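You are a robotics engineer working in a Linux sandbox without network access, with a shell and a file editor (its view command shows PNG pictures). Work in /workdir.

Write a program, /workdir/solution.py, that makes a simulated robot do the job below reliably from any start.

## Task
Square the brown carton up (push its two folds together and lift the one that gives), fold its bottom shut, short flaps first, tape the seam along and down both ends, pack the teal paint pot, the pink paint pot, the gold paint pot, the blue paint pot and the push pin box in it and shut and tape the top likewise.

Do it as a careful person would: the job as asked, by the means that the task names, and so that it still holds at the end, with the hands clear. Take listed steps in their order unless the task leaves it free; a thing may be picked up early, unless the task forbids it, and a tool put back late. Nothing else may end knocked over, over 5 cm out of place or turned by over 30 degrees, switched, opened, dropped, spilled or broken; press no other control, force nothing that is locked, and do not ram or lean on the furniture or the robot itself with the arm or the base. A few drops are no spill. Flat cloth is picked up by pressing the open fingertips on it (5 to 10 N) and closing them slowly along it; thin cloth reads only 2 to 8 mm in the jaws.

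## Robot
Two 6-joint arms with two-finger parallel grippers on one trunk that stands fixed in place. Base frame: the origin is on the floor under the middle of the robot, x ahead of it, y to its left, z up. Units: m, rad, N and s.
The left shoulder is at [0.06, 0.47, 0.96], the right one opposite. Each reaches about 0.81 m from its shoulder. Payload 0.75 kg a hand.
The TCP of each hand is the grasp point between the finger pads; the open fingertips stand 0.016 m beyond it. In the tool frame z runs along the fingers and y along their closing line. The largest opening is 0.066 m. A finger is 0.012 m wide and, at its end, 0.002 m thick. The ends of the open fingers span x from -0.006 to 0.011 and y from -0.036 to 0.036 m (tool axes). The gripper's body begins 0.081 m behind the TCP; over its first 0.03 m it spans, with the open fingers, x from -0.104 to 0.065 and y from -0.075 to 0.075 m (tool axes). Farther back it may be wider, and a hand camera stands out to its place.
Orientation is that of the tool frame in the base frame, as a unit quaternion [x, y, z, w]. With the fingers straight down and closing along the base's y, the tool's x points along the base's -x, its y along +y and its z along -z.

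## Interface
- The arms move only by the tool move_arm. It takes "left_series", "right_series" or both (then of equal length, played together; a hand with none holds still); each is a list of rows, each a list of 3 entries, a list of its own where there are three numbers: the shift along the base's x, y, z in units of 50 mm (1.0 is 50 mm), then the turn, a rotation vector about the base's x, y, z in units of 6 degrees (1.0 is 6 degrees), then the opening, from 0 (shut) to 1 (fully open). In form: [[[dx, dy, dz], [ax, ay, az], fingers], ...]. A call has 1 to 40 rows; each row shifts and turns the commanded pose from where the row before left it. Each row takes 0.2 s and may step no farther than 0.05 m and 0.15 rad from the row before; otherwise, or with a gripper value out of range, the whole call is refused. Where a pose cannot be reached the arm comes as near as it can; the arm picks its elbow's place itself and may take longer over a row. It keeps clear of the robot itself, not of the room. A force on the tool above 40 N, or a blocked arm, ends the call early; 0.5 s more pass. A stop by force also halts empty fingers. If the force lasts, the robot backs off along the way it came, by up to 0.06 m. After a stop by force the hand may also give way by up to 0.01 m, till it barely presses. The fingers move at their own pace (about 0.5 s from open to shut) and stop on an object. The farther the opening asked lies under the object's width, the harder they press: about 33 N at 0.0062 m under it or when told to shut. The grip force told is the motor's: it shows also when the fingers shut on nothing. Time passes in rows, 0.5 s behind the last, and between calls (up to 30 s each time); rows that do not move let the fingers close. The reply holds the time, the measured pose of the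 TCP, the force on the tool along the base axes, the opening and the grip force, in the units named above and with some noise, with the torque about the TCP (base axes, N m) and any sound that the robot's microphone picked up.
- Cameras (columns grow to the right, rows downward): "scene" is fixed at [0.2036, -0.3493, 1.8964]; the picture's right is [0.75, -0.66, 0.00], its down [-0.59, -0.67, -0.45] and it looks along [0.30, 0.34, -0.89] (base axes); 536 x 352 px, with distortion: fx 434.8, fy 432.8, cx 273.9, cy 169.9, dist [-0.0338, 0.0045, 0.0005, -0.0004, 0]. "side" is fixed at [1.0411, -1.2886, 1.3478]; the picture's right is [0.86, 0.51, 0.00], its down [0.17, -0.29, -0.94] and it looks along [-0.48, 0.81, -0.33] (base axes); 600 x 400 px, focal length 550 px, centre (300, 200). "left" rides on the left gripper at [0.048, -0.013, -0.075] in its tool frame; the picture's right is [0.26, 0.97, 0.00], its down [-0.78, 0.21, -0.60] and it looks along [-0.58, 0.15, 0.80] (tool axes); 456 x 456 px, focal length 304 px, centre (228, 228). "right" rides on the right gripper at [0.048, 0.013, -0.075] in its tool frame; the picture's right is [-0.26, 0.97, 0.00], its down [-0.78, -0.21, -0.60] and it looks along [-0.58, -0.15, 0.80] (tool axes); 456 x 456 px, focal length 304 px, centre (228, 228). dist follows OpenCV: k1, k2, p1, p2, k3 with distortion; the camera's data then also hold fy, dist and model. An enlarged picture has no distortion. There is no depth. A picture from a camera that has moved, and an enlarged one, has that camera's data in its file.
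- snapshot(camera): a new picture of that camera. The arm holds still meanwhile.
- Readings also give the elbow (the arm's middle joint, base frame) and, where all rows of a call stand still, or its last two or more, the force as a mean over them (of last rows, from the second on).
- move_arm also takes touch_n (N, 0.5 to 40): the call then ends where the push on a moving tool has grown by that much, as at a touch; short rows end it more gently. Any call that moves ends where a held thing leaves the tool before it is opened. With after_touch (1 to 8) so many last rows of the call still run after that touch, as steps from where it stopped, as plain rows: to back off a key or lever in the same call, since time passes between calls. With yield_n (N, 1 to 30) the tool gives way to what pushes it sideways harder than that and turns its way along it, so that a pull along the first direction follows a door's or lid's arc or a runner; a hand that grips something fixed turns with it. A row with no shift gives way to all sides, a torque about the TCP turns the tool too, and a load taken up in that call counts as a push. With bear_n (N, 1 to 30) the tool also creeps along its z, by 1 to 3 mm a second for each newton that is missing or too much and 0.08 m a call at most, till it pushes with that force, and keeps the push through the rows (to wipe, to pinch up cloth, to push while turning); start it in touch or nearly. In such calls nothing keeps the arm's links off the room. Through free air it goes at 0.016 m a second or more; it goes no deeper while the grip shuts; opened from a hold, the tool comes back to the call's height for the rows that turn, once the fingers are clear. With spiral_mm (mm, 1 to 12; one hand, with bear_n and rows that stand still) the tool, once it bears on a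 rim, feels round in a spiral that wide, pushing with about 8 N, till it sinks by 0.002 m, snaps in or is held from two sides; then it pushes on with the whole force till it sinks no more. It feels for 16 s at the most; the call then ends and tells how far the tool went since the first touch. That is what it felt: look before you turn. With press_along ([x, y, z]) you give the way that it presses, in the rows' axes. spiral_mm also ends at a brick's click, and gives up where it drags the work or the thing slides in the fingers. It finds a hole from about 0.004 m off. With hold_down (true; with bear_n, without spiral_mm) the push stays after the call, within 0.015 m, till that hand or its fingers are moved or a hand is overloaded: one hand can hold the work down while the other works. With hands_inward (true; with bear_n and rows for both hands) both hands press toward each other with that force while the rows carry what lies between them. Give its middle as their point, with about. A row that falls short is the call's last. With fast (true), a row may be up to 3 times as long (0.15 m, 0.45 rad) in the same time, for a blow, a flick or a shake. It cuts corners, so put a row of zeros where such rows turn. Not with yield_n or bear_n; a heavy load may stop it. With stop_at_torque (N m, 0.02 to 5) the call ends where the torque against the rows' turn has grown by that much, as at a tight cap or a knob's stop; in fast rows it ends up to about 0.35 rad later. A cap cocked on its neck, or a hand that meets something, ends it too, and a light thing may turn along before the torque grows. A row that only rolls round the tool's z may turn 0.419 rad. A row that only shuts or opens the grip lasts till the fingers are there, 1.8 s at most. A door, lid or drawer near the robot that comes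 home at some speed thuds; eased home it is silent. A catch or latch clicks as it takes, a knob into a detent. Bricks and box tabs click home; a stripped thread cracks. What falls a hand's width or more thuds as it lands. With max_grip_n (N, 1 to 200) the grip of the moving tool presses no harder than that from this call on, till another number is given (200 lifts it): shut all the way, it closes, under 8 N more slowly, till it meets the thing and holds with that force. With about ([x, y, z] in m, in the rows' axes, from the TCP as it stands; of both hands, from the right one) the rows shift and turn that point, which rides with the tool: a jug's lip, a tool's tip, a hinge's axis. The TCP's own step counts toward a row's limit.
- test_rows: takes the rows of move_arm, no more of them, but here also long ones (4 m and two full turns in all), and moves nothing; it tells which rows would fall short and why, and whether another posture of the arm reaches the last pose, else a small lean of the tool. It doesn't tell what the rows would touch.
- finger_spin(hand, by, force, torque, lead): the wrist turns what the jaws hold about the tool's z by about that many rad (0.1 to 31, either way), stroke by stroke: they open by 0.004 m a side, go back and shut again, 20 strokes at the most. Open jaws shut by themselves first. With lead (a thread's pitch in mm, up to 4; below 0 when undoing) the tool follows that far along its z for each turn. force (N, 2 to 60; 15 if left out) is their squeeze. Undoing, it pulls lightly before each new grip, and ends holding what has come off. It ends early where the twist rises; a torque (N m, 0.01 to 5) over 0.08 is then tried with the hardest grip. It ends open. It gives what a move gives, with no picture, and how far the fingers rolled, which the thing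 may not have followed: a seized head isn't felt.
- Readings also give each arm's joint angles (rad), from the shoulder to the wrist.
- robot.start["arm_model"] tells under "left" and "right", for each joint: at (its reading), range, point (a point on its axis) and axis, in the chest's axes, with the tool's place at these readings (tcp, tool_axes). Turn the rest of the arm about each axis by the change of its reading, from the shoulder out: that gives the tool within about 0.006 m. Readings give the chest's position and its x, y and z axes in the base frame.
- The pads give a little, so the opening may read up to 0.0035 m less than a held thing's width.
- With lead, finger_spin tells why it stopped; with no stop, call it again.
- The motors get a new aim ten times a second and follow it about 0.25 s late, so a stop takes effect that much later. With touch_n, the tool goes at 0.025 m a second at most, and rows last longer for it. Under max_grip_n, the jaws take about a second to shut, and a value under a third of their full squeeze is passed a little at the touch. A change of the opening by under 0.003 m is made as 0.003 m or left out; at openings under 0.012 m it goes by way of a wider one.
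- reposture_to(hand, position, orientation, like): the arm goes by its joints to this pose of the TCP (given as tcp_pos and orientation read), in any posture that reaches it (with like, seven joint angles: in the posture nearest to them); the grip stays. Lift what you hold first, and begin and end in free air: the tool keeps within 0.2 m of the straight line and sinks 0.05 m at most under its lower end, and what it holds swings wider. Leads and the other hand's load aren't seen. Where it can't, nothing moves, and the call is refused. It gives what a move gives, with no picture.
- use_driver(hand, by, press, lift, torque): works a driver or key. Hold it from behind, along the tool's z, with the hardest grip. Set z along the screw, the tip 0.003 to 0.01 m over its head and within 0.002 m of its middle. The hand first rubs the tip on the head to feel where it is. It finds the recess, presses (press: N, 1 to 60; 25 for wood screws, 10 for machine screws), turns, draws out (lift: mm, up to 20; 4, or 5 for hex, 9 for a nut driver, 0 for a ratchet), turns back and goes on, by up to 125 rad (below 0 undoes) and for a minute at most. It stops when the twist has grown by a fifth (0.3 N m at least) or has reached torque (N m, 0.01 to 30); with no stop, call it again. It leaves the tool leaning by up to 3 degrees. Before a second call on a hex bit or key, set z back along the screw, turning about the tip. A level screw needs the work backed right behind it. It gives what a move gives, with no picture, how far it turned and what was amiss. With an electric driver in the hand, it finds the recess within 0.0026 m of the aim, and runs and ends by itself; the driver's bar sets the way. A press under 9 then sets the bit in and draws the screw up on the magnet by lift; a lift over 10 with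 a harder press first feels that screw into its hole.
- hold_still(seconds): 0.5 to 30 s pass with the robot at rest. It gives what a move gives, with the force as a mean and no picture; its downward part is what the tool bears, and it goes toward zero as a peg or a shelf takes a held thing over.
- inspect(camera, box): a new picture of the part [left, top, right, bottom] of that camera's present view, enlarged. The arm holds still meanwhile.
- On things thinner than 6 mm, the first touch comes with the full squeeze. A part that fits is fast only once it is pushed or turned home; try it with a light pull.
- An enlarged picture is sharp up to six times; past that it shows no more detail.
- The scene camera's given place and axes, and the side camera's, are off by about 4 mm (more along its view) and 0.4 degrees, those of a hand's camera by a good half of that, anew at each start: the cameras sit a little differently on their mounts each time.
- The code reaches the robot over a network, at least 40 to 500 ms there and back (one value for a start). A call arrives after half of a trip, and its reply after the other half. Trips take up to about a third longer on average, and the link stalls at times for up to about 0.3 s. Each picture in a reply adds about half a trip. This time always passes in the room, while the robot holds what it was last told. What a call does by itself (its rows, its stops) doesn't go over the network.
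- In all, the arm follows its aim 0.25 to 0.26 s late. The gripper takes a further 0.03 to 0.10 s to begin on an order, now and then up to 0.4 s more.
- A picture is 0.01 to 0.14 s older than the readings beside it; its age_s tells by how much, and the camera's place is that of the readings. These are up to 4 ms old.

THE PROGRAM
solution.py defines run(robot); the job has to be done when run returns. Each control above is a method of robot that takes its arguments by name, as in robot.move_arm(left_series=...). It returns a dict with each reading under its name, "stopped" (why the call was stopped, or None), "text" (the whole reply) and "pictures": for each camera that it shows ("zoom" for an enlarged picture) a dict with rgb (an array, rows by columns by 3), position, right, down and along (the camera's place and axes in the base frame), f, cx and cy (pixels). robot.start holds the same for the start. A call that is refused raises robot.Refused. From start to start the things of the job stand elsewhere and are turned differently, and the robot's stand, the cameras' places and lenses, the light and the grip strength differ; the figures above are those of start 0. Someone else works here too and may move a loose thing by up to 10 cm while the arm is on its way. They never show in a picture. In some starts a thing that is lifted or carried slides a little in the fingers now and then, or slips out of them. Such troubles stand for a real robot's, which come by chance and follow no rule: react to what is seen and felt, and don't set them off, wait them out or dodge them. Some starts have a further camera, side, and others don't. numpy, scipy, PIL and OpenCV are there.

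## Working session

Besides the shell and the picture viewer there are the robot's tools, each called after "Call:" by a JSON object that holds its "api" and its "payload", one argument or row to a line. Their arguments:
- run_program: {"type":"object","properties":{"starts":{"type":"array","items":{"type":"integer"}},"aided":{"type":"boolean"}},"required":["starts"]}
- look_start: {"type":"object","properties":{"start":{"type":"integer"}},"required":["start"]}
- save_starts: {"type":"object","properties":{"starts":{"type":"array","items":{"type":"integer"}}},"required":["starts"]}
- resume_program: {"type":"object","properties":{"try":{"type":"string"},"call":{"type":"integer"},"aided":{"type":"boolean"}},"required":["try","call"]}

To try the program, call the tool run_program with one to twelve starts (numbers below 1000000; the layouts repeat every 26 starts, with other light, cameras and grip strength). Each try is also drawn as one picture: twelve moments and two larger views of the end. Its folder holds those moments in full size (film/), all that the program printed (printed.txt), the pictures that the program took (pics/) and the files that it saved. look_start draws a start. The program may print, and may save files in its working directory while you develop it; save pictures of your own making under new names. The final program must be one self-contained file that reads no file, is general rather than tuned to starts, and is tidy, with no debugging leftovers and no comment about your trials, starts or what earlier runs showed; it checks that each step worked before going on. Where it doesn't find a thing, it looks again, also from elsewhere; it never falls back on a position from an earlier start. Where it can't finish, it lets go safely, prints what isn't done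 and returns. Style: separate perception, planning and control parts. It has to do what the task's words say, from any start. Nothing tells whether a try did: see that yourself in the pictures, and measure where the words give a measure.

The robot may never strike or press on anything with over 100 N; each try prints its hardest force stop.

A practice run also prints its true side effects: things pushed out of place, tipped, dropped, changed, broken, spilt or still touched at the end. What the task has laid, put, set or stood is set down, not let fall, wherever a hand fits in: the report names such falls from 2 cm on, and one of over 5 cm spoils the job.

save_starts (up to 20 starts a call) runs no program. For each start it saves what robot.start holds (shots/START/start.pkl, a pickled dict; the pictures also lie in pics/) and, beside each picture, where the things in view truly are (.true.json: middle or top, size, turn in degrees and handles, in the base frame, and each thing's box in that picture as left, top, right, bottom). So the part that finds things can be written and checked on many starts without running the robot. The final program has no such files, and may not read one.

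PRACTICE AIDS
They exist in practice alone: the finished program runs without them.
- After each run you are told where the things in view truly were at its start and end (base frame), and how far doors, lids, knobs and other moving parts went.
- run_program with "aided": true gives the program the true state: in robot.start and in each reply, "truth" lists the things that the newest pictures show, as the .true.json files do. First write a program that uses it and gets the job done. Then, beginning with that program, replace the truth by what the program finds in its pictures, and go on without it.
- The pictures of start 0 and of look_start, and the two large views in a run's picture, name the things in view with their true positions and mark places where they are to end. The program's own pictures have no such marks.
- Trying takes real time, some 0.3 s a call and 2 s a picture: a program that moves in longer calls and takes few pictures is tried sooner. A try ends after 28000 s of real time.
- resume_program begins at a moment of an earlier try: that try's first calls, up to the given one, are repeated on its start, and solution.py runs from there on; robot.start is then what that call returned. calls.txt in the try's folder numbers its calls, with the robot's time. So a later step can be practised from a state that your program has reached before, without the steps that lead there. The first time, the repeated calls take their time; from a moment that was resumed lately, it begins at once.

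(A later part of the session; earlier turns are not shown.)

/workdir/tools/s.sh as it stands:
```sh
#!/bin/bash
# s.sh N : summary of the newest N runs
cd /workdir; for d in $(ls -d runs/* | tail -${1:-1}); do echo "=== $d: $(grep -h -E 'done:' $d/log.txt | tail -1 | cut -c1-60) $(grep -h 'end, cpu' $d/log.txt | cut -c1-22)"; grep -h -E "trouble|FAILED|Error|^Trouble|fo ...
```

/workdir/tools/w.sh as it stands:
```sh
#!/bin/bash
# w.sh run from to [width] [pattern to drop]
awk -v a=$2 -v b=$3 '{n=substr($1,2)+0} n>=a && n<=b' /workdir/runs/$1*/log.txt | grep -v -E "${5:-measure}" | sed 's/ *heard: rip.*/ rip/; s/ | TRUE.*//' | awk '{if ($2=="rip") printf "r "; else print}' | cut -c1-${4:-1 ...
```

Call:
{"api": "resume_program", "payload": {
  "try": "138_start52",
  "call": 138,
  "aided": true
}}

```text
start 52: the program ran to its end; ended at 573 s after 158 calls; force stops 0; side effects: none; picture: runs/144_start52/film.png
truly, at the start (base frame, m): brown carton middle [0.417, 0.004, 0.742], turned -87.0 degrees; teal paint pot middle [0.517, 0.235, 0.76], turned -48.0 degrees; brown carton inside top [0.375, 0.002, 0.818], turned -87.0 degrees; pink paint pot middle [0.573, 0.396, 0.76], turned -60.0 degrees; gold paint pot middle [0.695, -0.201, 0.76], turned -109.0 degrees; blue paint pot middle [0.707, -0.292, 0.76], turned -93.0 degrees; push pin box middle [0.477, 0.344, 0.757], turned -54.0 degrees; brown carton left bottom flap middle [0.334, 0.03, 0.748], turned to 0.0 degrees (shut 90.0, open 0.0); brown carton left wall middle [0.416, 0.034, 0.748], turned to 2.0 degrees (shut 90.0, open 0.0); brown carton front bottom flap middle [0.331, 0.0, 0.742], turned to 0.0 degrees (shut 90.0, open 0.0); brown carton left top flap middle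 [0.498, 0.038, 0.748], turned to 0.0 degrees (shut 90.0, open 0.0); brown carton front top flap middle [0.504, 0.008, 0.742], turned to 0.0 degrees (shut 90.0, open 0.0); red tape gun middle [0.432, -0.408, 0.769], turned 11.0 degrees; brown carton back bottom flap middle [0.339, -0.15, 0.751], turned to 0.0 degrees (shut 90.0, open 0.0); brown carton back wall middle [0.425, -0.146, 0.751], turned to 178.0 degrees (shut 90.0, open 0.0); brown carton back top flap middle [0.511, -0.141, 0.751], turned to 0.0 degrees (shut 90.0, open 0.0)
truly, at the end (base frame, m): brown carton middle [0.386, -0.124, 0.864], turned -29.0 degrees; teal paint pot middle [0.334, 0.355, 0.76], turned -47.0 degrees; brown carton inside top [0.424, -0.057, 0.906], turned -29.0 degrees; pink paint pot middle [0.573, 0.396, 0.76], turned -60.0 degrees; gold paint pot middle [0.695, -0.201, 0.76], turned -109.0 degrees; blue paint pot middle [0.707, -0.292, 0.76], turned -93.0 degrees; push pin box middle [0.46, 0.405, 0.757], turned -54.0 degrees; brown carton front bottom flap middle [0.401, -0.097, 0.935], turned to 53.1 degrees (shut 90.0, open 0.0); brown carton back bottom flap middle [0.451, -0.018, 0.937], turned to 50.0 degrees (shut 90.0, open 0.0); brown carton left bottom flap middle [0.366, -0.025, 0.909], turned to 88.4 degrees (shut 90.0, open 0.0); brown carton right bottom flap middle [0.486, -0.091, 0.909], turned to 88.3 degrees (shut 90.0, open 0.0); brown carton back wall middle [0.466, 0.008, 0.864], turned to 91.8 degrees (shut 90.0, open 0.0); brown carton left wall middle [0.333, -0.005, 0.864], turned to 88.2 degrees (shut 90.0, open 0.0); brown carton right wall middle [0.519, -0.111, 0.864], turned to 88.2 degrees (shut 90.0, open 0.0); brown carton front top flap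 middle [0.387, -0.123, 0.778], turned to 2.0 degrees (shut 90.0, open 0.0); brown carton back top flap middle [0.466, 0.007, 0.778], turned to 0.3 degrees (shut 90.0, open 0.0)
truly, parts that move: brown carton left bottom flap turns from 90 (shut) to 0 (open) degrees: 0 at the start, -0.4 to 139.1 on the way, 88.4 at the end; brown carton left wall turns from 90 (shut) to 0 (open) degrees: 2 at the start, 2 to 90.8 on the way, 88.2 at the end; brown carton front bottom flap turns from 90 (shut) to 0 (open) degrees: 0 at the start, -3.1 to 90.3 on the way, 53.1 at the end; brown carton left top flap turns from 90 (shut) to 0 (open) degrees: 0 at the start, -1.2 to 0 on the way, -1.1 at the end; brown carton front top flap turns from 90 (shut) to 0 (open) degrees: 0 at the start, -0.8 to 7.9 on the way, 2 at the end; brown carton back bottom flap turns from 90 (shut) to 0 (open) degrees: 0 at the start, -7 to 90.3 on the way, 50 at the end; brown carton back wall turns from 90 (shut) to 0 (open) degrees: 178 at the start, 89.2 to 178 on the way, 91.8 at the end; brown carton back top flap turns from 90 (shut) to 0 (open) degrees: 0 at the start, -0.6 to 1.6 on the way, 0.3 at the end
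```

Call:
{"api": "resume_program", "payload": {
  "try": "138_start64",
  "call": 148,
  "aided": true
}}

```text
start 64: the program ran to its end; ended at 522 s after 150 calls; force stops 0; side effects: none; picture: runs/145_start64/film.png
truly, at the start (base frame, m): brown carton middle [0.426, 0.006, 0.742], turned -86.0 degrees; teal paint pot middle [0.507, 0.253, 0.76], turned -64.0 degrees; brown carton inside top [0.384, 0.003, 0.818], turned -86.0 degrees; pink paint pot middle [0.592, 0.363, 0.76], turned -87.0 degrees; gold paint pot middle [0.694, -0.236, 0.76], turned -105.0 degrees; blue paint pot middle [0.654, -0.324, 0.76], turned -105.0 degrees; push pin box middle [0.383, 0.262, 0.757], turned -58.0 degrees; brown carton left wall middle [0.424, 0.037, 0.748], turned to 2.0 degrees (shut 90.0, open 0.0); brown carton left bottom flap middle [0.341, 0.03, 0.748], turned to 0.0 degrees (shut 90.0, open 0.0); brown carton left top flap middle [0.506, 0.043, 0.748], turned to 0.0 degrees (shut 90.0, open 0.0); brown carton front bottom flap middle [0.34, 0.0, 0.742], turned to 0.0 degrees (shut 90.0, open 0.0); brown carton front top flap middle [0.512, 0.013, 0.742], turned to 0.0 degrees (shut 90.0, open 0.0); brown carton back wall middle [0.437, -0.143, 0.751], turned to 178.0 degrees (shut 90.0, open 0.0); brown carton back bottom flap middle [0.351, -0.15, 0.751], turned to 0.0 degrees (shut 90.0, open 0.0); brown carton back top flap middle [0.523, -0.136, 0.751], turned to 0.0 degrees (shut 90.0, open 0.0); carton leaflet middle [0.757, 0.064, 0.873], turned -83.0 degrees
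truly, at the end (base frame, m): brown carton middle [0.384, -0.12, 0.864], turned -30.0 degrees; teal paint pot middle [0.482, 0.402, 0.76], turned -64.0 degrees; brown carton inside top [0.423, -0.054, 0.906], turned -30.0 degrees; pink paint pot middle [0.592, 0.363, 0.76], turned -87.0 degrees; gold paint pot middle [0.694, -0.236, 0.76], turned -105.0 degrees; blue paint pot middle [0.654, -0.324, 0.76], turned -105.0 degrees; push pin box middle [0.337, 0.351, 0.757], turned -58.0 degrees; brown carton back bottom flap middle [0.451, -0.015, 0.937], turned to 49.1 degrees (shut 90.0, open 0.0); brown carton front bottom flap middle [0.4, -0.094, 0.935], turned to 53.2 degrees (shut 90.0, open 0.0); brown carton left bottom flap middle [0.365, -0.021, 0.909], turned to 88.4 degrees (shut 90.0, open 0.0); brown carton right bottom flap middle [0.485, -0.089, 0.909], turned to 88.3 degrees (shut 90.0, open 0.0); brown carton back wall middle [0.466, 0.01, 0.864], turned to 91.8 degrees (shut 90.0, open 0.0); brown carton left wall middle [0.333, -0.001, 0.864], turned to 88.2 degrees (shut 90.0, open 0.0); brown carton right wall middle [0.517, -0.109, 0.864], turned to 88.2 degrees (shut 90.0, open 0.0); brown carton back top flap middle [0.465, 0.009, 0.778], turned to 1.1 degrees (shut 90.0, open 0.0); brown carton front top flap middle [0.385, -0.119, 0.778], turned to 2.0 degrees (shut 90.0, open 0.0)
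truly, parts that move: brown carton left wall turns from 90 (shut) to 0 (open) degrees: 2 at the start, 2 to 89.3 on the way, 88.2 at the end; brown carton left bottom flap turns from 90 (shut) to 0 (open) degrees: 0 at the start, 0 to 138.7 on the way, 88.4 at the end; brown carton left top flap turns from 90 (shut) to 0 (open) degrees: 0 at the start, -1.3 to 0 on the way, -1.1 at the end; brown carton front bottom flap turns from 90 (shut) to 0 (open) degrees: 0 at the start, -3.6 to 90.3 on the way, 53.2 at the end; brown carton front top flap turns from 90 (shut) to 0 (open) degrees: 0 at the start, -0.3 to 4.4 on the way, 2 at the end; brown carton back wall turns from 90 (shut) to 0 (open) degrees: 178 at the start, 90.7 to 178 on the way, 91.8 at the end; brown carton back bottom flap turns from 90 (shut) to 0 (open) degrees: 0 at the start, -7.2 to 90.3 on the way, 49.1 at the end; brown carton back top flap turns from 90 (shut) to 0 (open) degrees: 0 at the start, 0 to 1.1 on the way, 1.1 at the end
```

Call:
{"api": "resume_program", "payload": {
  "try": "138_start57",
  "call": 164,
  "aided": true
}}

```text
start 57: the program ran to its end; ended at 709 s after 158 calls; force stops 0; side effects: none; picture: runs/146_start57/film.png
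truly, at the start (base frame, m): brown carton middle [0.475, 0.01, 0.742], turned -105.0 degrees; teal paint pot middle [0.556, 0.215, 0.76], turned -73.0 degrees; brown carton inside top [0.434, 0.021, 0.818], turned -105.0 degrees; pink paint pot middle [0.674, 0.346, 0.76], turned -45.0 degrees; gold paint pot middle [0.657, -0.217, 0.76], turned -73.0 degrees; blue paint pot middle [0.7, -0.296, 0.76], turned -94.0 degrees; push pin box middle [0.381, 0.287, 0.757], turned -58.0 degrees; brown carton back bottom flap middle [0.352, -0.111, 0.751], turned to 0.0 degrees (shut 90.0, open 0.0); brown carton right bottom flap middle [0.348, -0.142, 0.744], turned to -0.0 degrees (shut 90.0, open 0.0); brown carton back wall middle [0.435, -0.134, 0.751], turned to 178.0 degrees (shut 90.0, open 0.0); brown carton front bottom flap middle [0.392, 0.033, 0.742], turned to 0.0 degrees (shut 90.0, open 0.0); brown carton back top flap middle [0.518, -0.157, 0.751], turned to 0.0 degrees (shut 90.0, open 0.0); brown carton left bottom flap middle [0.404, 0.061, 0.748], turned to 0.0 degrees (shut 90.0, open 0.0); brown carton left wall middle [0.483, 0.039, 0.748], turned to 2.0 degrees (shut 90.0, open 0.0); brown carton front top flap middle [0.558, -0.013, 0.742], turned to 0.0 degrees (shut 90.0, open 0.0); brown carton left top flap middle [0.563, 0.017, 0.748], turned to 0.0 degrees (shut 90.0, open 0.0)
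truly, at the end (base frame, m): brown carton middle [0.394, -0.123, 0.864], turned -24.0 degrees; teal paint pot middle [0.551, 0.381, 0.76], turned -73.0 degrees; brown carton inside top [0.426, -0.053, 0.906], turned -24.0 degrees; pink paint pot middle [0.674, 0.346, 0.76], turned -45.0 degrees; gold paint pot middle [0.657, -0.217, 0.76], turned -73.0 degrees; blue paint pot middle [0.7, -0.296, 0.76], turned -94.0 degrees; push pin box middle [0.325, 0.356, 0.757], turned -57.0 degrees; brown carton back bottom flap middle [0.449, -0.011, 0.937], turned to 50.3 degrees (shut 90.0, open 0.0); brown carton front bottom flap middle [0.407, -0.095, 0.935], turned to 53.2 degrees (shut 90.0, open 0.0); brown carton right bottom flap middle [0.49, -0.081, 0.91], turned to 88.1 degrees (shut 90.0, open 0.0); brown carton left bottom flap middle [0.365, -0.026, 0.909], turned to 88.2 degrees (shut 90.0, open 0.0); brown carton back wall middle [0.461, 0.016, 0.864], turned to 91.5 degrees (shut 90.0, open 0.0); brown carton right wall middle [0.525, -0.098, 0.864], turned to 88.5 degrees (shut 90.0, open 0.0); brown carton left wall middle [0.33, -0.009, 0.864], turned to 88.5 degrees (shut 90.0, open 0.0); brown carton back top flap middle [0.461, 0.015, 0.778], turned to 1.1 degrees (shut 90.0, open 0.0); brown carton front top flap middle [0.395, -0.121, 0.778], turned to 2.1 degrees (shut 90.0, open 0.0)
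truly, parts that move: brown carton back bottom flap turns from 90 (shut) to 0 (open) degrees: 0 at the start, -4.3 to 90.3 on the way, 50.3 at the end; brown carton right bottom flap turns from 90 (shut) to 0 (open) degrees: -0 at the start, -0.5 to 138.4 on the way, 88.1 at the end; brown carton back wall turns from 90 (shut) to 0 (open) degrees: 178 at the start, 90.7 to 178 on the way, 91.5 at the end; brown carton front bottom flap turns from 90 (shut) to 0 (open) degrees: 0 at the start, -2.7 to 90.3 on the way, 53.2 at the end; brown carton back top flap turns from 90 (shut) to 0 (open) degrees: 0 at the start, 0 to 1.1 on the way, 1.1 at the end; brown carton left bottom flap turns from 90 (shut) to 0 (open) degrees: 0 at the start, 0 to 138.3 on the way, 88.2 at the end; brown carton left wall turns from 90 (shut) to 0 (open) degrees: 2 at the start, 2 to 89.3 on the way, 88.5 at the end; brown carton front top flap turns from 90 (shut) to 0 (open) degrees: 0 at the start, 0 to 5.2 on the way, 2.1 at the end
```

```bash
cd /workdir; tools/s.sh 3; grep -h -E "> |drive" runs/144*/log.txt | cut -c1-150 | head -50
```

```text
=== runs/144_start52: #296 done: folding the bottom shut cpu 12 #296 end, cpu 11.8 TRU
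=== runs/145_start64: #298 done: folding the bottom shut cpu 11 #298 end, cpu 10.6 TRU
=== runs/146_start57: #322 done: folding the bottom shut cpu 10 #322 end, cpu 10.4 TRU
#141 > fold_pair    | TRUE 
#152      drive 0.9 [0.0, 0.0] TRUE bB=-6 lT=-1 lW=89 rW=89 [0.344, -0.061, 0.864] -58.0 90
#153      drive 2.3 [0.0, 0.0] TRUE bB=-6 lT=-1 lW=88 rW=88 [0.344, -0.062, 0.864] -58.0 90
#157      drive 1.3 [0.4, 4.6] TRUE bB=-6 lB=10 lT=-1 lW=87 rB=11 rW=87 [0.344, -0.061, 0.864] -58.0 90
#159      drive 2.9 [2.6, 6.3] TRUE bB=-6 lB=22 lT=-1 lW=87 rB=20 rW=87 [0.343, -0.061, 0.864] -58.0 90
#160      drive 0.8 [2.6, 6.3] TRUE bB=-6 lB=34 lT=-1 lW=87 rB=36 rW=87 [0.343, -0.061, 0.864] -58.0 90
#161      drive 1.0 [2.6, 6.3] TRUE bB=-6 lB=46 lT=-1 lW=87 rB=49 rW=87 [0.342, -0.062, 0.864] -58.0 90
#162      drive 2.7 [2.6, 6.3] TRUE bB=-6 lB=58 lT=-1 lW=88 rB=63 rW=88 [0.342, -0.062, 0.864] -58.0 90
#167 > fold_pair   | TRUE bB=-6 lB=29 lT=-1 lW=87 rB=30 rW=87
#176      drive 2.1 [0.0, 0.0] TRUE bB=-6 lB=29 lT=-1 lW=87 rB=30 rW=87 [0.344, -0.063, 0.864] -58.0 90
#177      drive 1.4 [0.0, 0.0] TRUE bB=-6 lB=29 lT=-1 lW=86 rB=30 rW=86 [0.345, -0.064, 0.864] -58.0 90
#179      drive 2.1 [0.0, 1.7] TRUE bB=-6 lB=40 lT=-1 lW=86 rB=43 rW=86 [0.346, -0.065, 0.864] -58.0 90
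#180      drive 2.0 [0.0, 1.7] TRUE bB=-6 fB=-1 lB=50 lT=-1 lW=86 rB=51 rW=86 [0.347, -0.065, 0.864] -57.0 90
#182      drive 2.5 [2.2, 3.2] TRUE bB=-6 fB=-2 lB=60 lT=-1 lW=86 rB=63 rW=86 [0.348, -0.066, 0.864] -57.0 90
#185      drive 2.8 [3.5, 2.3] TRUE bB=-6 fB=-2 lB=77 lT=-1 lW=87 rB=78 rW=87 [0.347, -0.067, 0.864] -58.0 90
#187      drive 3.2 [5.1, 3.2] TRUE bB=-6 fB=-2 lB=89 lT=-1 lW=88 rB=89 rW=88 [0.346, -0.068, 0.864] -58.0 90
#190      drive 2.9 [2.7, 2.9] TRUE bB=-6 fB=-2 lB=100 lT=-1 lW=88 rB=99 rW=88 [0.347, -0.068, 0.864] -58.0 90
#191      drive 1.5 [2.7, 2.9] TRUE bB=-6 fB=-2 lB=109 lT=-1 lW=87 rB=105 rW=87 [0.348, -0.067, 0.864] -58.0 90
#192      drive 3.1 [2.7, 2.9] TRUE bB=-6 fB=-2 lB=119 lT=-1 lW=87 rB=112 rW=87 [0.348, -0.067, 0.864] -58.0 90
#197      drive 4.4 [8.2, 5.7] TRUE bB=-6 fB=-2 lB=127 lT=-1 lW=87 rB=125 rW=87 [0.346, -0.065, 0.864] -59.0 90
#199      drive 3.3 [9.4, 6.7] TRUE bB=-6 fB=-2 lB=139 lT=-1 lW=87 rB=136 rW=87 [0.345, -0.064, 0.865] -59.0 90
#204 > steer   | TRUE bB=-6 fB=-2 lB=81 lT=-1 lW=87 rB=79 rW=87
#221 > fold_long_flaps  | TRUE bB=-6 lB=81 lW=87 rB=79 rW=87
#234      drive 1.1 [0.0, 0.0] TRUE bB=-7 lB=92 lW=87 rB=99 rW=87 [0.379, -0.12, 0.864] -33.0 90
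#236 > press_shut right  | TRUE bB=55 lB=86 lT=-1 lW=88 rB=89 rW=88
#245      drive 3.7 [0.0, 1.4] TRUE bB=55 lB=86 lT=-1 lW=88 rB=89 rW=88 [0.376, -0.123, 0.864] -33.0 88
#247      drive 3.7 [0.0, 2.7] TRUE bB=55 fB=3 lB=86 lT=-1 lW=88 rB=89 rW=88 [0.377, -0.123, 0.864] -33.0 88
#248      drive 2.5 [0.0, 2.7] TRUE bB=55 fB=6 lB=86 lT=-1 lW=88 rB=89 rW=88 [0.384, -0.119, 0.864] -32.0 89
#253      drive 3.8 [7.1, 1.9] TRUE bB=56 fB=16 lB=86 lT=-1 lW=88 rB=89 rW=88 [0.391, -0.12, 0.864] -30.0 89
#254      drive 1.4 [7.1, 1.9] TRUE bB=56 fB=26 lB=87 lT=-1 lW=88 rB=88 rW=88 [0.391, -0.121, 0.864] -30.0 89
#255      drive 0.5 [7.1, 1.9] TRUE bB=56 fB=39 lB=87 lT=-1 lW=89 rB=88 rW=89 [0.391, -0.121, 0.864] -30.0 89
#256      drive 0.2 [7.1, 1.9] TRUE bB=56 fB=53 fT=2 lB=88 lT=-1 lW=89 rB=88 rW=89 [0.391, -0.122, 0.864] -30.0 89
#257      drive 2.5 [7.1, 1.9] TRUE bB=56 fB=65 fT=3 lB=88 lT=-1 lW=89 rB=88 rW=89 [0.39, -0.124, 0.864] -29.0 89
#262      drive 5.3 [2.4, 3.2] TRUE bB=56 fB=79 fT=5 lB=89 lT=-1 lW=89 rB=89 rW=89 [0.388, -0.126, 0.864] -29.0 89
#265      drive 3.6 [0.4, 4.0] TRUE bB=56 fB=88 fT=5 lB=90 lT=-1 lW=90 rB=90 rW=90 [0.389, -0.125, 0.864] -30.0 89
#268 > press_shut left | TRUE bB=31 fB=90 fT=8 lB=90 lT=-1 lW=91 rB=90 rW=91
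#278      drive 2.0 [0.0, 12.0] TRUE bB=31 fB=90 fT=8 lB=90 lT=-1 lW=91 rB=90 rW=91 [0.387, -0.127, 0.863] -29.0 90
#281      drive 2.3 [2.1, 12.0] TRUE bB=32 fB=90 fT=8 lB=90 lT=-1 lW=91 rB=90 rW=91 [0.387, -0.127, 0.863] -29.0 90
#282      drive 2.0 [2.1, 12.0] TRUE bB=45 fB=90 fT=8 lB=90 lT=-1 lW=91 rB=90 rW=91 [0.387, -0.127, 0.863] -29.0 90
#284      drive 1.6 [3.6, 12.0] TRUE bB=54 fB=90 fT=8 lB=90 lT=-1 lW=91 rB=90 rW=91 [0.387, -0.127, 0.863] -29.0 90
#286      drive 0.9 [4.8, 12.0] TRUE bB=66 fB=90 fT=8 lB=90 lW=91 rB=90 rW=91 [0.387, -0.127, 0.863] -29.0 90
#289      drive 2.7 [4.6, 12.0] TRUE bB=82 fB=90 fT=8 lB=90 lW=91 rB=90 rW=91 [0.387, -0.127, 0.863] -29.0 90
#290      drive 2.1 [4.6, 12.0] TRUE bB=87 fB=90 fT=8 lB=90 lW=91 rB=90 rW=91 [0.387, -0.127, 0.863] -29.0 90
```

```bash
cd /workdir && grep -n -i -E "gun|ROLLER" src/b_things.py; ls runs | tail -22 | tr '\n' ' '; tools/w.sh 141_start57 314 470 150 | grep -v -E "^#[0-9]+ +track" | head -120
```

```text
17:PINS, GUN, LEAFLET, CARTON = "push pin box", "tape gun", "leaflet", "carton"
19:GUN_MIDDLE, ROLLER, ROLLER_RADIUS = 0.029, vec(0.1415, -0.0505, 0), 0.012
33:SHAPES[GUN] = [cuboid((-0.1515, -0.030, -0.016), (-0.0226, -0.008, 0.016), "red"), cuboid((-0.04, -0.028, -0.025), (-0.023, -0.01, -0.016), "red"),
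36:               drum(*ROLLER[:2], ROLLER_RADIUS, -0.024, 0.024, "tape"), cuboid((0.134, -0.05, -0.025), (0.152, -0.037, 0.0255)),
37:               cuboid((-0.04, -0.042, -GUN_MIDDLE), (0.14, 0.005, -0.025))]
45:    return 0.016 < opening < 0.028 if name == GUN else 0.042 < opening < 0.056
148:    return Thing(name, Pose((0, 0, table + GUN_MIDDLE * (name == GUN))))
136_start33 137_start30 138_start52 138_start53 138_start54 138_start55 138_start56 138_start57 138_start58 138_start59 138_start60 138_start62 138_start64 138_start65 139_start52 140_start64 141_start57 142_start52 143_start52 144_start52 145_start64 146_start57 #314 done: folding the bottom shut cpu 11
#314 == checkpoint bottom
#317 > take_gun 
#336 gun taken 19.2 | hold -56.8 -19.9 -21.0 rot 0.5 -41.9 -0.6 EST -55.3 -18.5 -20.4 rot 2.3 -42.2 -0.9
#336 > tape_stroke 
#341 gun seen None | hold -57.7 -15.3 -20.3 rot 6.7 -40.9 -2.4 EST -59.3 -18.7 -21.1 rot 2.6 -39.6 -1.6 fits 67 68 44 11 7
#352      tape 130 -2 -68 19 | T 129 1 -67 psi 1 C 425 -55 -26 sw 1.0/-0.5 grip 14/13
#354      tape 129 -2 -68 19 | T 126 2 -66 psi 1 C 425 -55 -26 sw 1.2/-0.2 grip 14/13
#356      tape 111 -1 -60 20 | T 125 -3 -62 psi -2 C 425 -55 -26 sw 0.3/-0.2 grip 14/14
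r #358      tape 114 -0 -38 20 | T 123 -5 -37 psi -1 C 425 -55 -26 sw 0.2/0.3 grip 13/13
#360      tape 116 1 -22 22 | T 124 -4 -23 psi -1 C 425 -55 -26 sw 0.1/0.6 grip 13/13
r #362      tape 115 1 -5 22 | T 122 -3 -6 psi -1 C 425 -55 -26 sw 0.2/0.6 grip 13/13
#364      tape 135 -1 1 19 | T 122 7 2 psi 4 C 425 -55 -26 sw 2.8/0.5 grip 11/11
#366      tape 133 -0 1 19 | T 125 3 2 psi 2 C 425 -55 -26 sw 2.1/0.4 grip 12/12
#368      tape 126 -1 7 19 | T 129 2 7 psi -0 C 425 -55 -26 sw 2.0/-0.3 grip 13/14
#370      tape 115 -1 13 19 | T 116 3 12 psi -0 C 425 -55 -26 sw 1.9/-0.2 grip 14/14
#372      tape 102 -1 14 19 | T 105 5 13 psi -1 C 425 -55 -26 sw 2.1/-0.3 grip 14/14
#374      tape 93 -0 15 19 | T 97 3 14 psi -1 C 425 -55 -26 sw 2.2/-0.2 grip 14/14
#376      tape 85 -0 16 19 | T 87 8 15 psi -1 C 425 -55 -26 sw 2.9/-0.3 grip 14/14
r #378      tape 86 1 9 19 | T 73 -2 12 psi 3 C 425 -55 -26 sw 0.0/0.1 grip 14/14
r #380      tape 87 -1 24 19 | T 84 15 27 psi 0 C 425 -55 -26 sw 5.0/-0.0 grip 13/13
r #381      tape 87 0 10 19 | T 83 10 12 psi 1 C 425 -55 -26 sw 4.0/0.3 grip 13/13
#383      tape 88 -3 21 19 | T 86 24 24 psi -0 C 425 -55 -26 sw 8.0/-0.4 grip 13/12
#384      tape 88 -0 10 19 | T 86 28 14 psi 1 C 426 -55 -26 sw 8.1/0.3 grip 13/12
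#386      tape 70 -2 13 19 | T 71 20 13 psi -2 C 426 -55 -26 sw 7.0/0.3 grip 11/11
#388      tape 53 0 12 19 | T 55 17 12 psi -2 C 426 -55 -26 sw 6.2/0.4 grip 12/13
#395 gun seen None | hold -60.7 -15.6 -21.4 rot 6.7 -32.4 1.4 EST -61.1 -17.5 -21.6 rot 4.1 -32.6 1.8 fits 105 36 104 16 110
#402      tape 50 -1 28 19 | T 52 2 29 psi -3 C 426 -55 -26 sw 2.2/1.0 grip 10/10
#404      tape 52 -1 22 19 | T 52 2 23 psi -2 C 426 -55 -26 sw 0.8/0.2 grip 13/13
r #406      tape 51 4 11 19 | T 53 -4 12 psi -2 C 426 -53 -26 sw -0.8/0.5 grip 14/16
#408      tape 35 -2 12 19 | T 35 -7 12 psi -3 C 426 -53 -26 sw -1.0/-0.1 grip 10/12
r #410      tape 20 -1 12 19 | T 21 -7 12 psi -3 C 426 -53 -26 sw -0.9/-0.0 grip 11/13
r #412      tape 5 1 11 19 | T 4 -3 12 psi -4 C 426 -53 -26 sw -1.0/0.1 grip 13/15
#414      tape 22 0 26 19 | T 19 -28 29 psi -3 C 426 -53 -26 sw -6.9/0.4 grip 10/13
#415      tape 24 1 10 19 | T 17 -27 14 psi -2 C 426 -53 -26 sw -8.0/0.0 grip 13/15
#417      tape 1 0 11 19 | T -4 -37 14 psi -2 C 426 -53 -26 sw -10.0/0.1 grip 11/14
#419      tape -15 -1 10 19 | T -23 -50 15 psi -2 C 426 -53 -26 sw -14.1/-0.1 grip 10/14
#421      tape -34 -3 4 19 | T -44 -74 18 psi -2 C 426 -53 -26 sw -22.1/-1.0 grip 11/14
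#423     heard: snap 
#423      tape -47 -4 2 18 | T -59 -92 18 psi -3 C 426 -53 -26 sw -28.3/-1.1 grip 10/14
#425      tape -64 -2 5 18 | T -73 -100 17 psi -5 C 426 -53 -26 sw -31.6/-0.6 grip 11/14
#426 trouble with taping the seam: the carton gives way under the roller
#426 > back_off 
#430      tape -61 -0 55 18 | T -68 -2 24 psi -4 C 425 -50 -25 sw 1.1/0.2 grip 8/13
#430 > put_back right
#431 gun seen None | hold -56.5 -16.2 -24.1 rot 5.6 -39.8 1.2 EST -28.8 -20.9 -21.7 rot 4.1 -38.9 -1.4 fits 22 3 8 2 2
#433 gun seen None | hold -58.7 -19.9 -22.5 rot 3.6 -40.3 1.7 EST -28.8 -20.9 -21.7 rot 4.1 -38.9 -1.4 fits 39 25 8 9 0
#442 > take_stock 
#445 stock EST corner 88.4 bB=85 fB=90 lT=-2 lB=88 rB=88 front 394.3 -118.9 863.2 yaw -25.3
#446 > take_gun 
#466 gun taken 19.2 | hold -57.6 -18.8 -19.8 rot 3.1 -41.9 -1.2 EST -55.2 -18.4 -20.4 rot 1.4 -41.8 -1.1
#466 > tape_stroke 
```

```bash
cd /workdir && grep -n -E "trouble|> tape_stroke|gun taken" runs/141_start57/log.txt | cut -c1-140; tools/w.sh 141_start57 520 600 135 | grep -v -E "^#[0-9]+ +track" | tail -42
```

```text
48:#336 gun taken 19.2 | hold -56.8 -19.9 -21.0 rot 0.5 -41.9 -0.6 EST -55.3 -18.5 -20.4 rot 2.3 -42.2 -0.9
49:#336 > tape_stroke  | TRUE fB=53 fT=2 rB=88
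94:#426 trouble with taping the seam: the carton gives way under the roller
111:#466 gun taken 19.2 | hold -57.6 -18.8 -19.8 rot 3.1 -41.9 -1.2 EST -55.2 -18.4 -20.4 rot 1.4 -41.8 -1.1
112:#466 > tape_stroke  | TRUE fB=90 fT=1 rB=90
200:#606 trouble with taping the seam: the tape does not lie all along the seam and down both ends
240:#692 gun taken 19.2 | hold -56.4 -14.9 -23.2 rot 12.8 -39.9 -5.2 EST -54.5 -18.6 -20.1 rot 1.9 -42.2 -1.0
241:#692 > tape_stroke  | TRUE bB=90 fB=90 fT=2 rB=90 rW=88
335:#843 trouble with taping the seam: the tape does not lie all along the seam and down both ends
#522 gun seen None | hold -58.9 -15.3 -21.7 rot 7.8 -36.8 -3.9 EST -62.6 -23.5 -18.1 rot 5.7 -35.3 -0.2 fits 95 100 97 8 34
#529      tape 52 0 19 19 | T 56 1 19 psi -6 C 427 -54 -25 sw 2.1/0.5 grip 9/12
#531      tape 51 -3 19 19 | T 57 2 18 psi -6 C 427 -54 -25 sw 1.9/-0.0 grip 9/12
#533      tape 53 -0 11 19 | T 56 -3 12 psi -6 C 427 -53 -25 sw 1.0/0.3 grip 9/13
r #535      tape 34 -4 12 19 | T 37 -8 12 psi -5 C 427 -53 -25 sw 0.3/-0.0 grip 6/11
#537      tape 53 -3 30 19 | T 59 -2 29 psi -6 C 427 -53 -25 sw 1.8/0.6 grip 5/9
r #538      tape 56 1 12 19 | T 58 -5 12 psi -5 C 427 -53 -25 sw -0.1/0.6 grip 9/13
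r #540      tape 34 -2 11 19 | T 37 -5 12 psi -5 C 427 -53 -25 sw 0.1/-0.1 grip 9/13
r #542      tape 17 -1 11 19 | T 20 -5 12 psi -6 C 427 -53 -25 sw 0.1/0.1 grip 9/12
r #544      tape -0 -0 13 19 | T 4 -4 12 psi -7 C 427 -53 -25 sw 0.0/0.1 grip 10/13
r #546      tape -16 -1 12 19 | T -13 -4 12 psi -7 C 427 -53 -25 sw 0.2/0.2 grip 10/12
r #548      tape -32 -1 12 19 | T -28 -5 12 psi -8 C 427 -53 -25 sw 0.2/0.2 grip 9/13
r #550      tape -50 -2 12 19 | T -44 -6 12 psi -9 C 427 -53 -25 sw 0.5/-0.1 grip 9/12
r #552      tape -67 -2 11 19 | T -62 -4 12 psi -9 C 427 -53 -25 sw 0.3/0.1 grip 10/12
r #554      tape -82 1 12 19 | T -78 -3 12 psi -10 C 427 -53 -25 sw 0.4/0.4 grip 11/13
r #556      tape -93 0 13 19 | T -88 -4 12 psi -11 C 427 -53 -25 sw 0.4/0.4 grip 10/13
#558      tape -90 -3 18 19 | T -87 -5 19 psi -10 C 427 -53 -25 sw 0.5/-0.2 grip 9/12
#560      tape -88 -2 21 19 | T -85 -4 22 psi -11 C 427 -53 -25 sw 0.7/0.1 grip 10/12
#562      tape -97 -1 21 19 | T -97 1 20 psi -24 C 427 -53 -25 sw 1.7/0.3 grip 10/12
#564      tape -101 0 20 19 | T -96 2 22 psi -40 C 427 -53 -25 sw 2.1/0.5 grip 10/12
#566      tape -105 -3 19 19 | T -101 -2 21 psi -53 C 427 -53 -25 sw 1.7/0.2 grip 7/10
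#568      tape -108 -1 22 19 | T -104 -1 25 psi -69 C 427 -53 -25 sw 1.4/0.2 grip 10/12
#569 gun seen None | hold -60.3 -16.9 -20.9 rot 5.7 -27.2 0.7 EST -63.7 -24.1 -17.9 rot 4.4 -25.4 4.1 fits 39 18 38 7 5
#570      tape -121 -0 17 19 | T -118 2 19 psi -69 C 427 -53 -25 sw 2.0/0.3 grip 10/13
#571 gun seen None | hold -59.8 -16.7 -21.2 rot 5.1 -27.2 1.2 EST -63.7 -24.1 -17.9 rot 4.4 -25.4 4.1 fits 40 21 37 8 4
#572      tape -129 -0 -5 19 | T -126 2 -3 psi -68 C 427 -53 -25 sw 2.0/0.3 grip 10/13
#573 gun seen None | hold -59.4 -16.9 -21.4 rot 5.2 -27.1 1.4 EST -63.7 -24.1 -17.9 rot 4.4 -25.4 4.1 fits 34 20 30 9 3
r #574      tape -116 -2 -6 20 | T -122 -29 -12 psi -66 C 427 -53 -25 sw -8.9/-0.5 grip 9/13
#575 gun seen None | hold -61.8 -18.7 -21.3 rot -5.1 -16.7 4.3 EST -63.7 -24.1 -17.9 rot 4.4 -25.4 4.1 fits 6 26 3 30 3
#576      tape -120 -5 -24 20 | T -123 -33 -30 psi -66 C 427 -53 -25 sw -9.1/-0.3 grip 5/10
#577 gun seen None | hold -61.4 -18.9 -21.6 rot -5.5 -16.3 5.2 EST -59.7 -22.4 -17.9 rot 4.4 -25.4 4.1 fits 9 22 3 31 1
#578      tape -120 -3 -38 20 | T -122 -30 -44 psi -66 C 427 -53 -25 sw -8.7/-0.1 grip 7/11
#579 gun seen None | hold -61.0 -18.7 -21.2 rot -4.9 -16.4 5.3 EST -59.0 -22.0 -17.9 rot 4.4 -25.4 4.1 fits 9 21 3 31 4
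#580      tape -120 -3 -46 20 | T -123 -31 -52 psi -66 C 427 -53 -25 sw -8.8/0.0 grip 7/11
#581 gun seen None | hold -60.5 -18.3 -21.2 rot -5.1 -16.2 5.2 EST -58.4 -21.8 -17.9 rot 4.4 -25.4 4.1 fits 7 21 5 30 2
#582      tape -133 -4 -44 20 | T -133 -33 -50 psi -66 C 427 -53 -25 sw -8.9/0.2 grip 5/9
#583     heard: snap 
#585 > put_back right
#586 gun seen None | hold -61.7 -17.3 -21.0 rot -1.2 -20.4 3.3 EST -58.1 -21.7 -17.9 rot 4.4 -25.4 4.1 fits 15 36 11 21 8
#589 gun seen None | hold -61.4 -19.4 -22.6 rot 2.3 -40.5 2.5 EST -60.0 -21.7 -21.4 rot 5.2 -38.8 4.2 fits 38 6 72 3 77
#600    redness 1.9 1.9 1.9 1.9 1.9 1.9 1.9 1.9 1.9 1.9 1.8 1.7 1.4 1.1 1.0 1.0
```

```bash
cd /workdir && for r in runs/138_*; do echo "$r strokes $(grep -c '> tape_stroke' $r/log.txt) fails $(grep -c 'trouble with taping' $r/log.txt) | $(grep 'gun seen' $r/log.txt | sed 's/.*| hold [^r]* rot \([-0-9.]*\) \([-0-9.]*\) .* EST.*/\2/' | awk '{printf "%.0f ", $1}' | cut -c1-120)"; done; cat tools/lat.py | head -30; head -c 600 runs/138_start57/calls.txt; grep -m3 -i "grip" runs/138_start57/calls.txt | cut -c1-300
```

```text
runs/138_start52 strokes 0 fails 0 | 
runs/138_start53 strokes 3 fails 3 | -41 -40 -36 -34 -40 -42 -39 -37 -33 -40 -41 -40 -37 -34 -41 
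runs/138_start54 strokes 2 fails 0 | -42 -39 -38 -36 -40 -41 -39 -38 -36 -41 
runs/138_start55 strokes 3 fails 1 | -39 -39 -37 -36 -39 -39 -38 -34 -34 -39 -41 -40 -38 -37 -41 
runs/138_start56 strokes 1 fails 3 | -41 -41 
runs/138_start57 strokes 4 fails 3 | -41 -38 -27 -17 -40 -41 -36 -38 -41 -35 -40 -42 -36 -35 -24 -39 
runs/138_start58 strokes 2 fails 0 | -41 -39 -37 -35 -40 -41 -39 -38 -37 -41 
runs/138_start59 strokes 3 fails 3 | -41 -40 -39 -35 -38 -41 -40 -39 -35 -41 -41 -40 -38 -35 -41 
runs/138_start60 strokes 2 fails 0 | -41 -40 -37 -35 -41 -41 -40 -38 -36 -40 
runs/138_start62 strokes 2 fails 0 | -41 -40 -39 -37 -40 -42 -39 -39 -37 -40 
runs/138_start64 strokes 0 fails 0 | 
runs/138_start65 strokes 6 fails 4 | -41 -39 -37 -35 -38 -42 -40 -38 -34 -40 -42 -40 -38 -35 -41 -42 -41 -39 -38 -41 -42 -41 -40 -38 -41 -42 -41 -39 -37 -41 
import sys,glob,re
import numpy as np
for d in sorted(sum((glob.glob(f'/workdir/runs/{r}*') for r in sys.argv[1:]),[])):
    S=[]
    for l in open(d+'/log.txt'):
        if '> tape_stroke' in l: S.append([])
        m=re.match(r'#\d+\s+tape (\S+) (\S+) (\S+) (\S+) \| T (\S+) (\S+) (\S+) psi (\S+) C \S+ \S+ (\S+)',l)
        if m and S:
            v=[float(x) for x in m.groups()]; s=-1 if v[8]>90 else 1; S[-1].append((v[0],v[1],v[2],v[4]*s,v[5]*s,v[6],v[7],v[3]))
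    for s in S:
        s=np.array(s)
        if len(s)<8: continue
        x,z=s[:,3],s[:,5]; out=f'{d[-11:]:12s}'
        for m in (np.arange(len(s))==0,(x>100)&(z<-5)&(np.arange(len(s))>0),(x>25)&(z>5),(abs(x)<=25)&(z>5),(x<-25)&(x>-70)&(z>5),(x<=-70)&(z>5)&(z<15),(x<-100)&(z<-5)&(s[:,6]<-57)):
            out+=f' | {s[m,1].mean():3.0f} {(s[m,4]-s[m,1]).mean():3.0f} ={s[m,4][np.abs(s[m,4]).argmax()]:3.0f}' if m.any() else ' |             '
        print(out)
1 0.3 s inspect
2 1.9 s reposture_to
3 3.1 s reposture_to
4 5.7 s move_arm
5 11.9 s move_arm
6 12.4 s inspect
7 19.4 s move_arm
8 19.8 s snapshot
9 26.1 s move_arm
10 26.6 s snapshot
11 35.9 s move_arm
12 41.5 s move_arm
13 41.9 s snapshot
14 50.0 s move_arm
15 50.5 s snapshot
16 55.8 s move_arm
17 56.2 s snapshot
18 65.3 s move_arm
19 74.4 s move_arm
20 77.0 s move_arm
21 77.5 s snapshot
22 83.5 s move_arm
23 84.0 s snapshot
24 88.7 s move_arm
25 89.2 s snapshot
26 98.6 s move_arm
27 104.2 s move_arm
28 104.7 s snapshot
29 113.2 s move_arm
30 113.7 s snapshot
31 122.1 s move_arm
32 122.6 s in
```

```bash
cd /workdir && echo "cols: start | far end | top far | top mid | top near | tip | near end   (est, err, =worst true lateral)"; python3 tools/lat.py 138; grep -h "trouble with tap" runs/138_start{53,55,56,57,59,65}/log.txt | cut -c1-110; grep -h "tape_holds.*False" runs/138_start{53,55,57,59,65}/log.txt | tr '\n' ' '
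```

```text
cols: start | far end | top far | top mid | top near | tip | near end   (est, err, =worst true lateral)
138_start53  |  -3 -12 =-15 |  -2 -14 =-20 |  -3  -7 =-15 |  -2   0 = -3 |  -1   1 = -1 |  -2   2 =  2 |  -4   2 =-12
138_start53  |  -3 -10 =-13 |  -2 -14 =-20 |  -3  -9 =-17 |  -1   1 = -1 |   0   1 =  2 |  -1   2 =  2 |  -5 -11 =-68
138_start53  |  -4 -10 =-14 |  -2 -16 =-20 |  -3  -9 =-18 |  -1   0 = -1 |   0   2 =  3 |  -2   3 =  2 |  -5  -8 =-55
138_start54  |  -2  -1 = -3 |  -1  -5 = -8 |  -0  -1 = -7 |  -1   0 = -1 |   0   1 =  2 |   0   3 =  6 |  -1   5 =  6
138_start54  |  -1  -2 = -3 |   1  -4 = -5 |   2  -3 = -2 |   3  -1 =  2 |   1  -0 =  2 |   2  -1 =  6 |   2   3 =  7
138_start55  |  -1 -15 =-16 |  -0  18 = 35 |   1  24 = 30 |  -0  19 = 19 |  -0  19 = 19 |  -2  20 = 17 |  -2  17 = 18
138_start55  |  -1  11 = 10 |  -1  12 = 16 |   1  11 = 17 |  -1   2 =  1 |  -1   4 =  4 |   0   6 =  8 |  -1  16 = 16
138_start55  |   0   2 =  2 |   0  -3 = -7 |   0  -0 = -5 |  -1   1 =  2 |  -1   2 =  1 |  -1   3 =  3 |  -0  -1 = -7
138_start56  |  -2 -26 =-28 |  -2   5 =-30 |  -1 -32 =-61 |  -1 -89 =-101 |              |              |             
138_start57  |   2  -3 = -1 |   2  -5 = -7 |   2   5 = 11 |   0  -3 = -3 |   0   0 = -1 |   0  -0 =  0 |  -0 -22 =-29
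138_start57  |  -3  -1 = -4 |   0  -3 = -8 |   0   1 =  6 |  -1   2 =  1 |              |              |             
138_start57  |  -2   3 =  1 |   0  -2 = -5 |   0   5 = 10 |  -1   2 =  2 |              |              |             
138_start57  |   1   3 =  4 |   2  -1 =  3 |   1   4 = 10 |  -0   1 =  1 |  -1   1 =  1 |   2  -1 =  1 |   1 -20 =-24
138_start58  |  -2 -16 =-18 |  -1 -10 =-13 |  -1  -3 =-17 |  -2  -1 = -3 |  -0  -2 = -3 |  -0  -2 = -2 |  -2   1 = -7
138_start58  |  -6  -1 = -7 |  -4  -0 = -6 |  -3   1 = -7 |  -3   0 = -3 |  -2   1 = -2 |  -2   1 = -1 |  -4   1 = -7
138_start59  |   0  -3 = -3 |  -1  -4 = -6 |   1  -2 = -4 |  -1   0 = -1 |   0  -0 =  3 |   0   1 =  3 |  -0  -2 =-11
138_start59  |   0  -2 = -2 |   0  -7 = -9 |   1  -2 = -4 |  -1   3 =  3 |   0   5 =  6 |  -1   4 =  5 |  -1   2 = -6
138_start59  |  -2  -5 = -7 |  -2  -5 = -8 |  -0  -1 = -5 |  -2   3 =  3 |  -1   4 =  4 |  -2   3 =  3 |  -2   2 = -7
138_start60  |  -1 -12 =-13 |   0 -11 =-14 |   1  -7 =-11 |   1   1 =  3 |  -0   2 =  3 |   0   3 =  5 |  -1   4 =  5
138_start60  |  -1 -14 =-15 |   1 -12 =-15 |   2  -7 =-10 |  -0  -2 = -3 |   1   1 =  3 |  -1   0 = -2 |  -0  -0 = -3
138_start62  |   0  -7 = -7 |   1 -13 =-15 |   2  -6 =-11 |   1   5 =  7 |   0   2 =  3 |   0   4 =  9 |   2   6 = 11
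138_start62  |   4  -6 = -2 |   5 -11 =-10 |   6  -6 = -6 |   3  -1 =  2 |   2  -0 =  2 |   4   2 = 11 |   5   5 = 12
138_start65  |   0  -5 = -5 |  -0  -6 =-10 |   1  -2 =  4 |   0  -1 = -1 |   0   0 =  1 |  -0  -0 = -1 |   1   2 =  7
138_start65  |  -2   1 = -1 |  -0   2 =  6 |   1   4 =  7 |  -0   1 =  3 |   1   1 =  4 |  -2   0 = -2 |   0  -1 = -8
138_start65  |   1  -1 = -0 |   1   1 =  5 |   2   4 = 10 |   0   2 =  2 |   0   1 =  1 |   0   3 =  7 |   1   0 =  6
138_start65  |   3  -3 =  0 |   2  -3 = -2 |   3  -1 =  8 |   1   2 =  4 |   0   1 =  2 |   1   2 =  5 |   2   2 = 10
138_start65  |   3  -1 =  2 |   1  -3 = -5 |   2   1 =  8 |  -1   1 = -2 |  -0   2 =  2 |   0   2 =  5 |   1   4 =  8
138_start65  |   2  -2 = -0 |   2  -2 = -2 |   3   0 =  8 |  -0   2 =  3 |   0   2 =  3 |   1   2 =  7 |   1   3 =  8
#424 trouble with taping the seam: the tape does not lie all along the seam and down both ends
#606 trouble with taping the seam: the tape does not lie all along the seam and down both ends
#788 trouble with taping the seam: the tape does not lie all along the seam and down both ends
#457 trouble with taping the seam: the tape does not lie all along the seam and down both ends
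#387 trouble with taping the seam: the gun sticks
#717 trouble with taping the seam: folding the short flaps did not work
#1016 trouble with taping the seam: folding the short flaps did not work
#948 trouble with taping the seam: the right arm cannot follow that way
#1072 trouble with taping the seam: the right arm cannot follow that way
#1269 trouble with taping the seam: the tape does not lie all along the seam and down both ends
#470 trouble with taping the seam: the tape does not lie all along the seam and down both ends
#680 trouble with taping the seam: the tape does not lie all along the seam and down both ends
#889 trouble with taping the seam: the tape does not lie all along the seam and down both ends
#462 trouble with taping the seam: the tape does not lie all along the seam and down both ends
#675 trouble with taping the seam: the tape does not lie all along the seam and down both ends
#1457 trouble with taping the seam: the tape does not lie all along the seam and down both ends
#1675 trouble with taping the seam: the tape does not lie all along the seam and down both ends
#424 tape_holds right False #606 tape_holds right False #788 tape_holds right False #457 tape_holds left False #1269 tape_holds left False #470 tape_holds left False #680 tape_holds left False #889 tape_holds left False #462 tape_holds left False #675 tape_holds left False #1457 tape_holds left False #1675 tape_holds left False 
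```

```bash
cd /workdir && cat tools/gunfit.py tools/gunset.py | cut -c1-220; grep -n -A32 "def set_roller" old/src_138/j_job.py | cut -c1-170 | head -60; grep -n -A8 "def slips_in" src/b_things.py
```

```text
exec(open('/workdir/tools/gunset.py').read())
def dataset():
    if os.path.exists('/tmp/gunset.pkl'): return pickle.load(open('/tmp/gunset.pkl','rb'))
    D=[]
    for d in sorted(glob.glob('runs/138*')):
        run=d[5:]
        if not glob.glob(d+'/cp_bottom*'): continue
        for i,L in enumerate(looks(run)):
            if L['kind']>3 or ('65' in run and i>14) or (('53' in run or '59' in run) and i>9): continue
            V,tool=views(L); V.pop('right')
            for v in V.values(): v.rgb=np.float16(v.rgb)
            D.append(dict(run=run[9:],call=L['call'],kind=L['kind'],V=V,tool=tool,true=L['true'],around=L['P'].job.around(GUN),frame=Seam(L['carton']).frame))
    pickle.dump(D,open('/tmp/gunset.pkl','wb')); return D
def score(est,kinds=(0,1,2,3),n=2,verbose=False):
    D=dataset(); t0=time.time(); rng=np.random.default_rng(1); E={k:[] for k in kinds}
    for L in D:
        if L['kind'] not in kinds: continue
        V={k:copy.copy(v) for k,v in L['V'].items()}
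        for v in V.values(): v.rgb=np.float32(v.rgb)
        tool=L['tool']; true=tool@L['true']
        for i in range(n):
            p=tool@GUN_HOLD if L['kind']==0 and i==0 else true.turned(tool.R@(rng.normal(0,.03),rng.choice([-1,1])*rng.uniform(.05,.18),rng.normal(0,.03)),tool.p).shifted(rng.normal(0,.003,3))
            g,info=est(V,Thing(GUN,p),L['around'],tool)
            e=(L['frame'].inverse()(g.pose(ROLLER))-L['frame'].inverse()(true(ROLLER)))*1e3; E[L['kind']].append(e)
            if verbose and abs(e[1])>verbose: print('   ',L['run'],L['call'],L['kind'],e.round(),info)
    for k,e in E.items():
        e=np.array(e); print(k,len(e),'lat mean %.1f rms %.1f max %.0f >7: %d'%(e[:,1].mean(),np.sqrt((e[:,1]**2).mean()),np.abs(e[:,1]).max(),(np.abs(e[:,1])>7).sum()),'| x %.1f±%.1f z %.1f±%.1f'%(e[:,0].mean(),e[:,0].s
    print('  time',round(time.time()-t0))
def multi(sw=(0,.12,-.12,.24,-.24),pri=(.007,.08,.06),cams=('left','zoom'),wob=None,key=lambda f:f.matched,again=0):
    def est(V,g,A,tool):
        vs=[V[c] for c in cams if c in V] or [V['zoom']]
        if wob and 'left' in V: V['left'].wobble=wob
        G=[g.changed(g.pose.turned(tool.R[:,1]*s,tool.p)) for s in sw]
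        t,f=max((measure(vs,x,A,x.slips_in(tool,*pri)) for x in G),key=lambda r:key(r[1]))
        for _ in range(again): t,f=measure(vs,t,A,t.slips_in(tool,*pri))
        return t,f'{f.share:.2f} {f.matched}/{f.seen}'
    return est
exec(open('/workdir/tools/dv.py').read())
import re
def holdof(v): return Pose(vec(*v[:3])/1e3,turn(np.radians(v[3:6]))@np.diag([1.,-1,-1])).inverse()
def looks(run):
    P=Past(run,'bottom'); out=[]; n=0; car=None; prior=None
    for l in P.log:
        if '> tape_stroke' in l: n=0
        if '> put_back' in l: n=9
        m=re.match(r'#(\d+)\s+tape .* C (\S+) (\S+) (\S+)',l)
        if m: car=[float(x) for x in m.groups()[1:]]
        m=re.match(r'#(\d+)\s+measure .*EST corner (\S+) (.*)front (\S+) (\S+) (\S+) yaw (\S+)',l)
        if m: est=m.groups()
        m=re.match(r'#(\d+) gun (seen None|taken \S+) \| hold (.*) rot (.*) EST (.*) rot (.*)',l)
        if m:
            c=int(m.group(1)); t=[float(x) for x in (m.group(3)+' '+m.group(4)).split()]; e=[float(x) for x in (m.group(5)+' '+m.group(6)).split()]
            if 'seen' in m.group(2):
                fl={}
                for w,en,a in re.findall(r'(\w)([TB])=(\S+)',est[2]): fl[{x[0]:x for x in WALLS}[w],BOTTOM if en=='B' else TOP]=rad(float(a))
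                top=float(est[5])<820; yaw=rad(float(est[6]))
                f=Pose.on_level(*vec(*map(float,est[3:6]))/1e3,yaw)@Pose(R=turn_about(0,np.pi*top))
                carton=Carton(f@Pose(EY*HALF_WIDTH),np.pi/2).changed(flaps=fl)
                if n in(1,2,3): carton=carton.changed(flaps={(w,carton.upper_end):np.pi/2 for w in WALLS})
                out.append(dict(run=run,call=c,kind=n,true=holdof(t),est=holdof(e),P=P,carton=carton)); n+=1
    return out
def views(L):
    P=L['P']; c=L['call']; V={P.cam(k):P.view(k) for k in P.pics if c-2<=k<=c}; P.at(c); P.job.world.things[CARTON]=L['carton']; return V,P.job.right.pose
445:    def set_roller(self, seam, place, by_way_of):
446-        """Leads the roller by some places to another, and presses it on there."""
447-        self.hover(seam, by_way_of)
448-        self.rig.follow({self.right: [seam.gun_at(place) @ self.right.hold.inverse()]}, 0.003, pushes={self.right: seam.push(place)})
449-
450-    def true_up(self, seam, place):
451-        """Lifts the roller, which has just been measured near a place, and sets it squarely on the seam. Gives its true place."""
452-        middle, _, onward = seam.at(place)
453-        place += (self.right.pose(self.right.contact) - middle) @ onward
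454-        self.set_roller(seam, place, [place])
455-        return place
456-
457-    def roll_tape(self, seam, start, end):
458-        """Draws the pressed roller over a face of the carton, step by step from where it is found to be.
459-
460-        What the camera misses of the gun's hold is corrected by where the face lies.
461-        """
462-        arm, pull, aside, sunk, place = self.right, 1.0, 0.0, 0.0, start
463-        (_, outward, onward), across = seam.at(start), seam.frame.R[:, 1]
464-        for _ in range(int((end - start) / 0.008) + 3):
465-            self.track_gun()
466-            gone = arm.pose(arm.contact) - seam.at(start)[0]
467-            place, sunk = max(place, start + gone @ onward), sunk - gone @ outward
468-            if sunk > 0.035:
469-                raise Trouble("the carton gives way under the roller")
470-            arm.take_up(GUN, arm.hold.shifted(-outward @ arm.pose.R * (gone @ outward)))
471-            if place > end - 0.004:
472-                return
473-            self.rig.follow({arm: [seam.gun_at(min(place + 0.016, end)) @ arm.hold.inverse()]}, 0.008,
474-                            pushes={arm: onward * pull + across * aside + seam.push(start)})
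475-            pull = np.clip(pull + 0.4 * arm.missing(onward)[1], 0, 6)
476-            aside = np.clip(aside + 0.4 * arm.missing(across)[1], -2.5, 2.5)
477-        raise Trouble("the gun sticks")
68:    def slips_in(self, tool, shift, swivel, rock=0.03):
69-        """The like for a thing between the fingers, which swivels about their closing line and rocks across it."""
70-        shifts = [np.r_[axis * by, 0, 0, 0] for axis, by in zip(tool.R.T, (shift, shift / 2, shift))]
71-        return np.array(shifts + [np.r_[np.cross(axis, self.pose.p - tool.p), axis] * by for axis, by in zip(tool.R.T, (rock, swivel, rock))])
72-
73-    def boxes(self):
74-        return [Box(self.name, self.pose @ part.pose, part.half, part.colour, part.drum) for part in SHAPES[self.name]]
75-
76-
```

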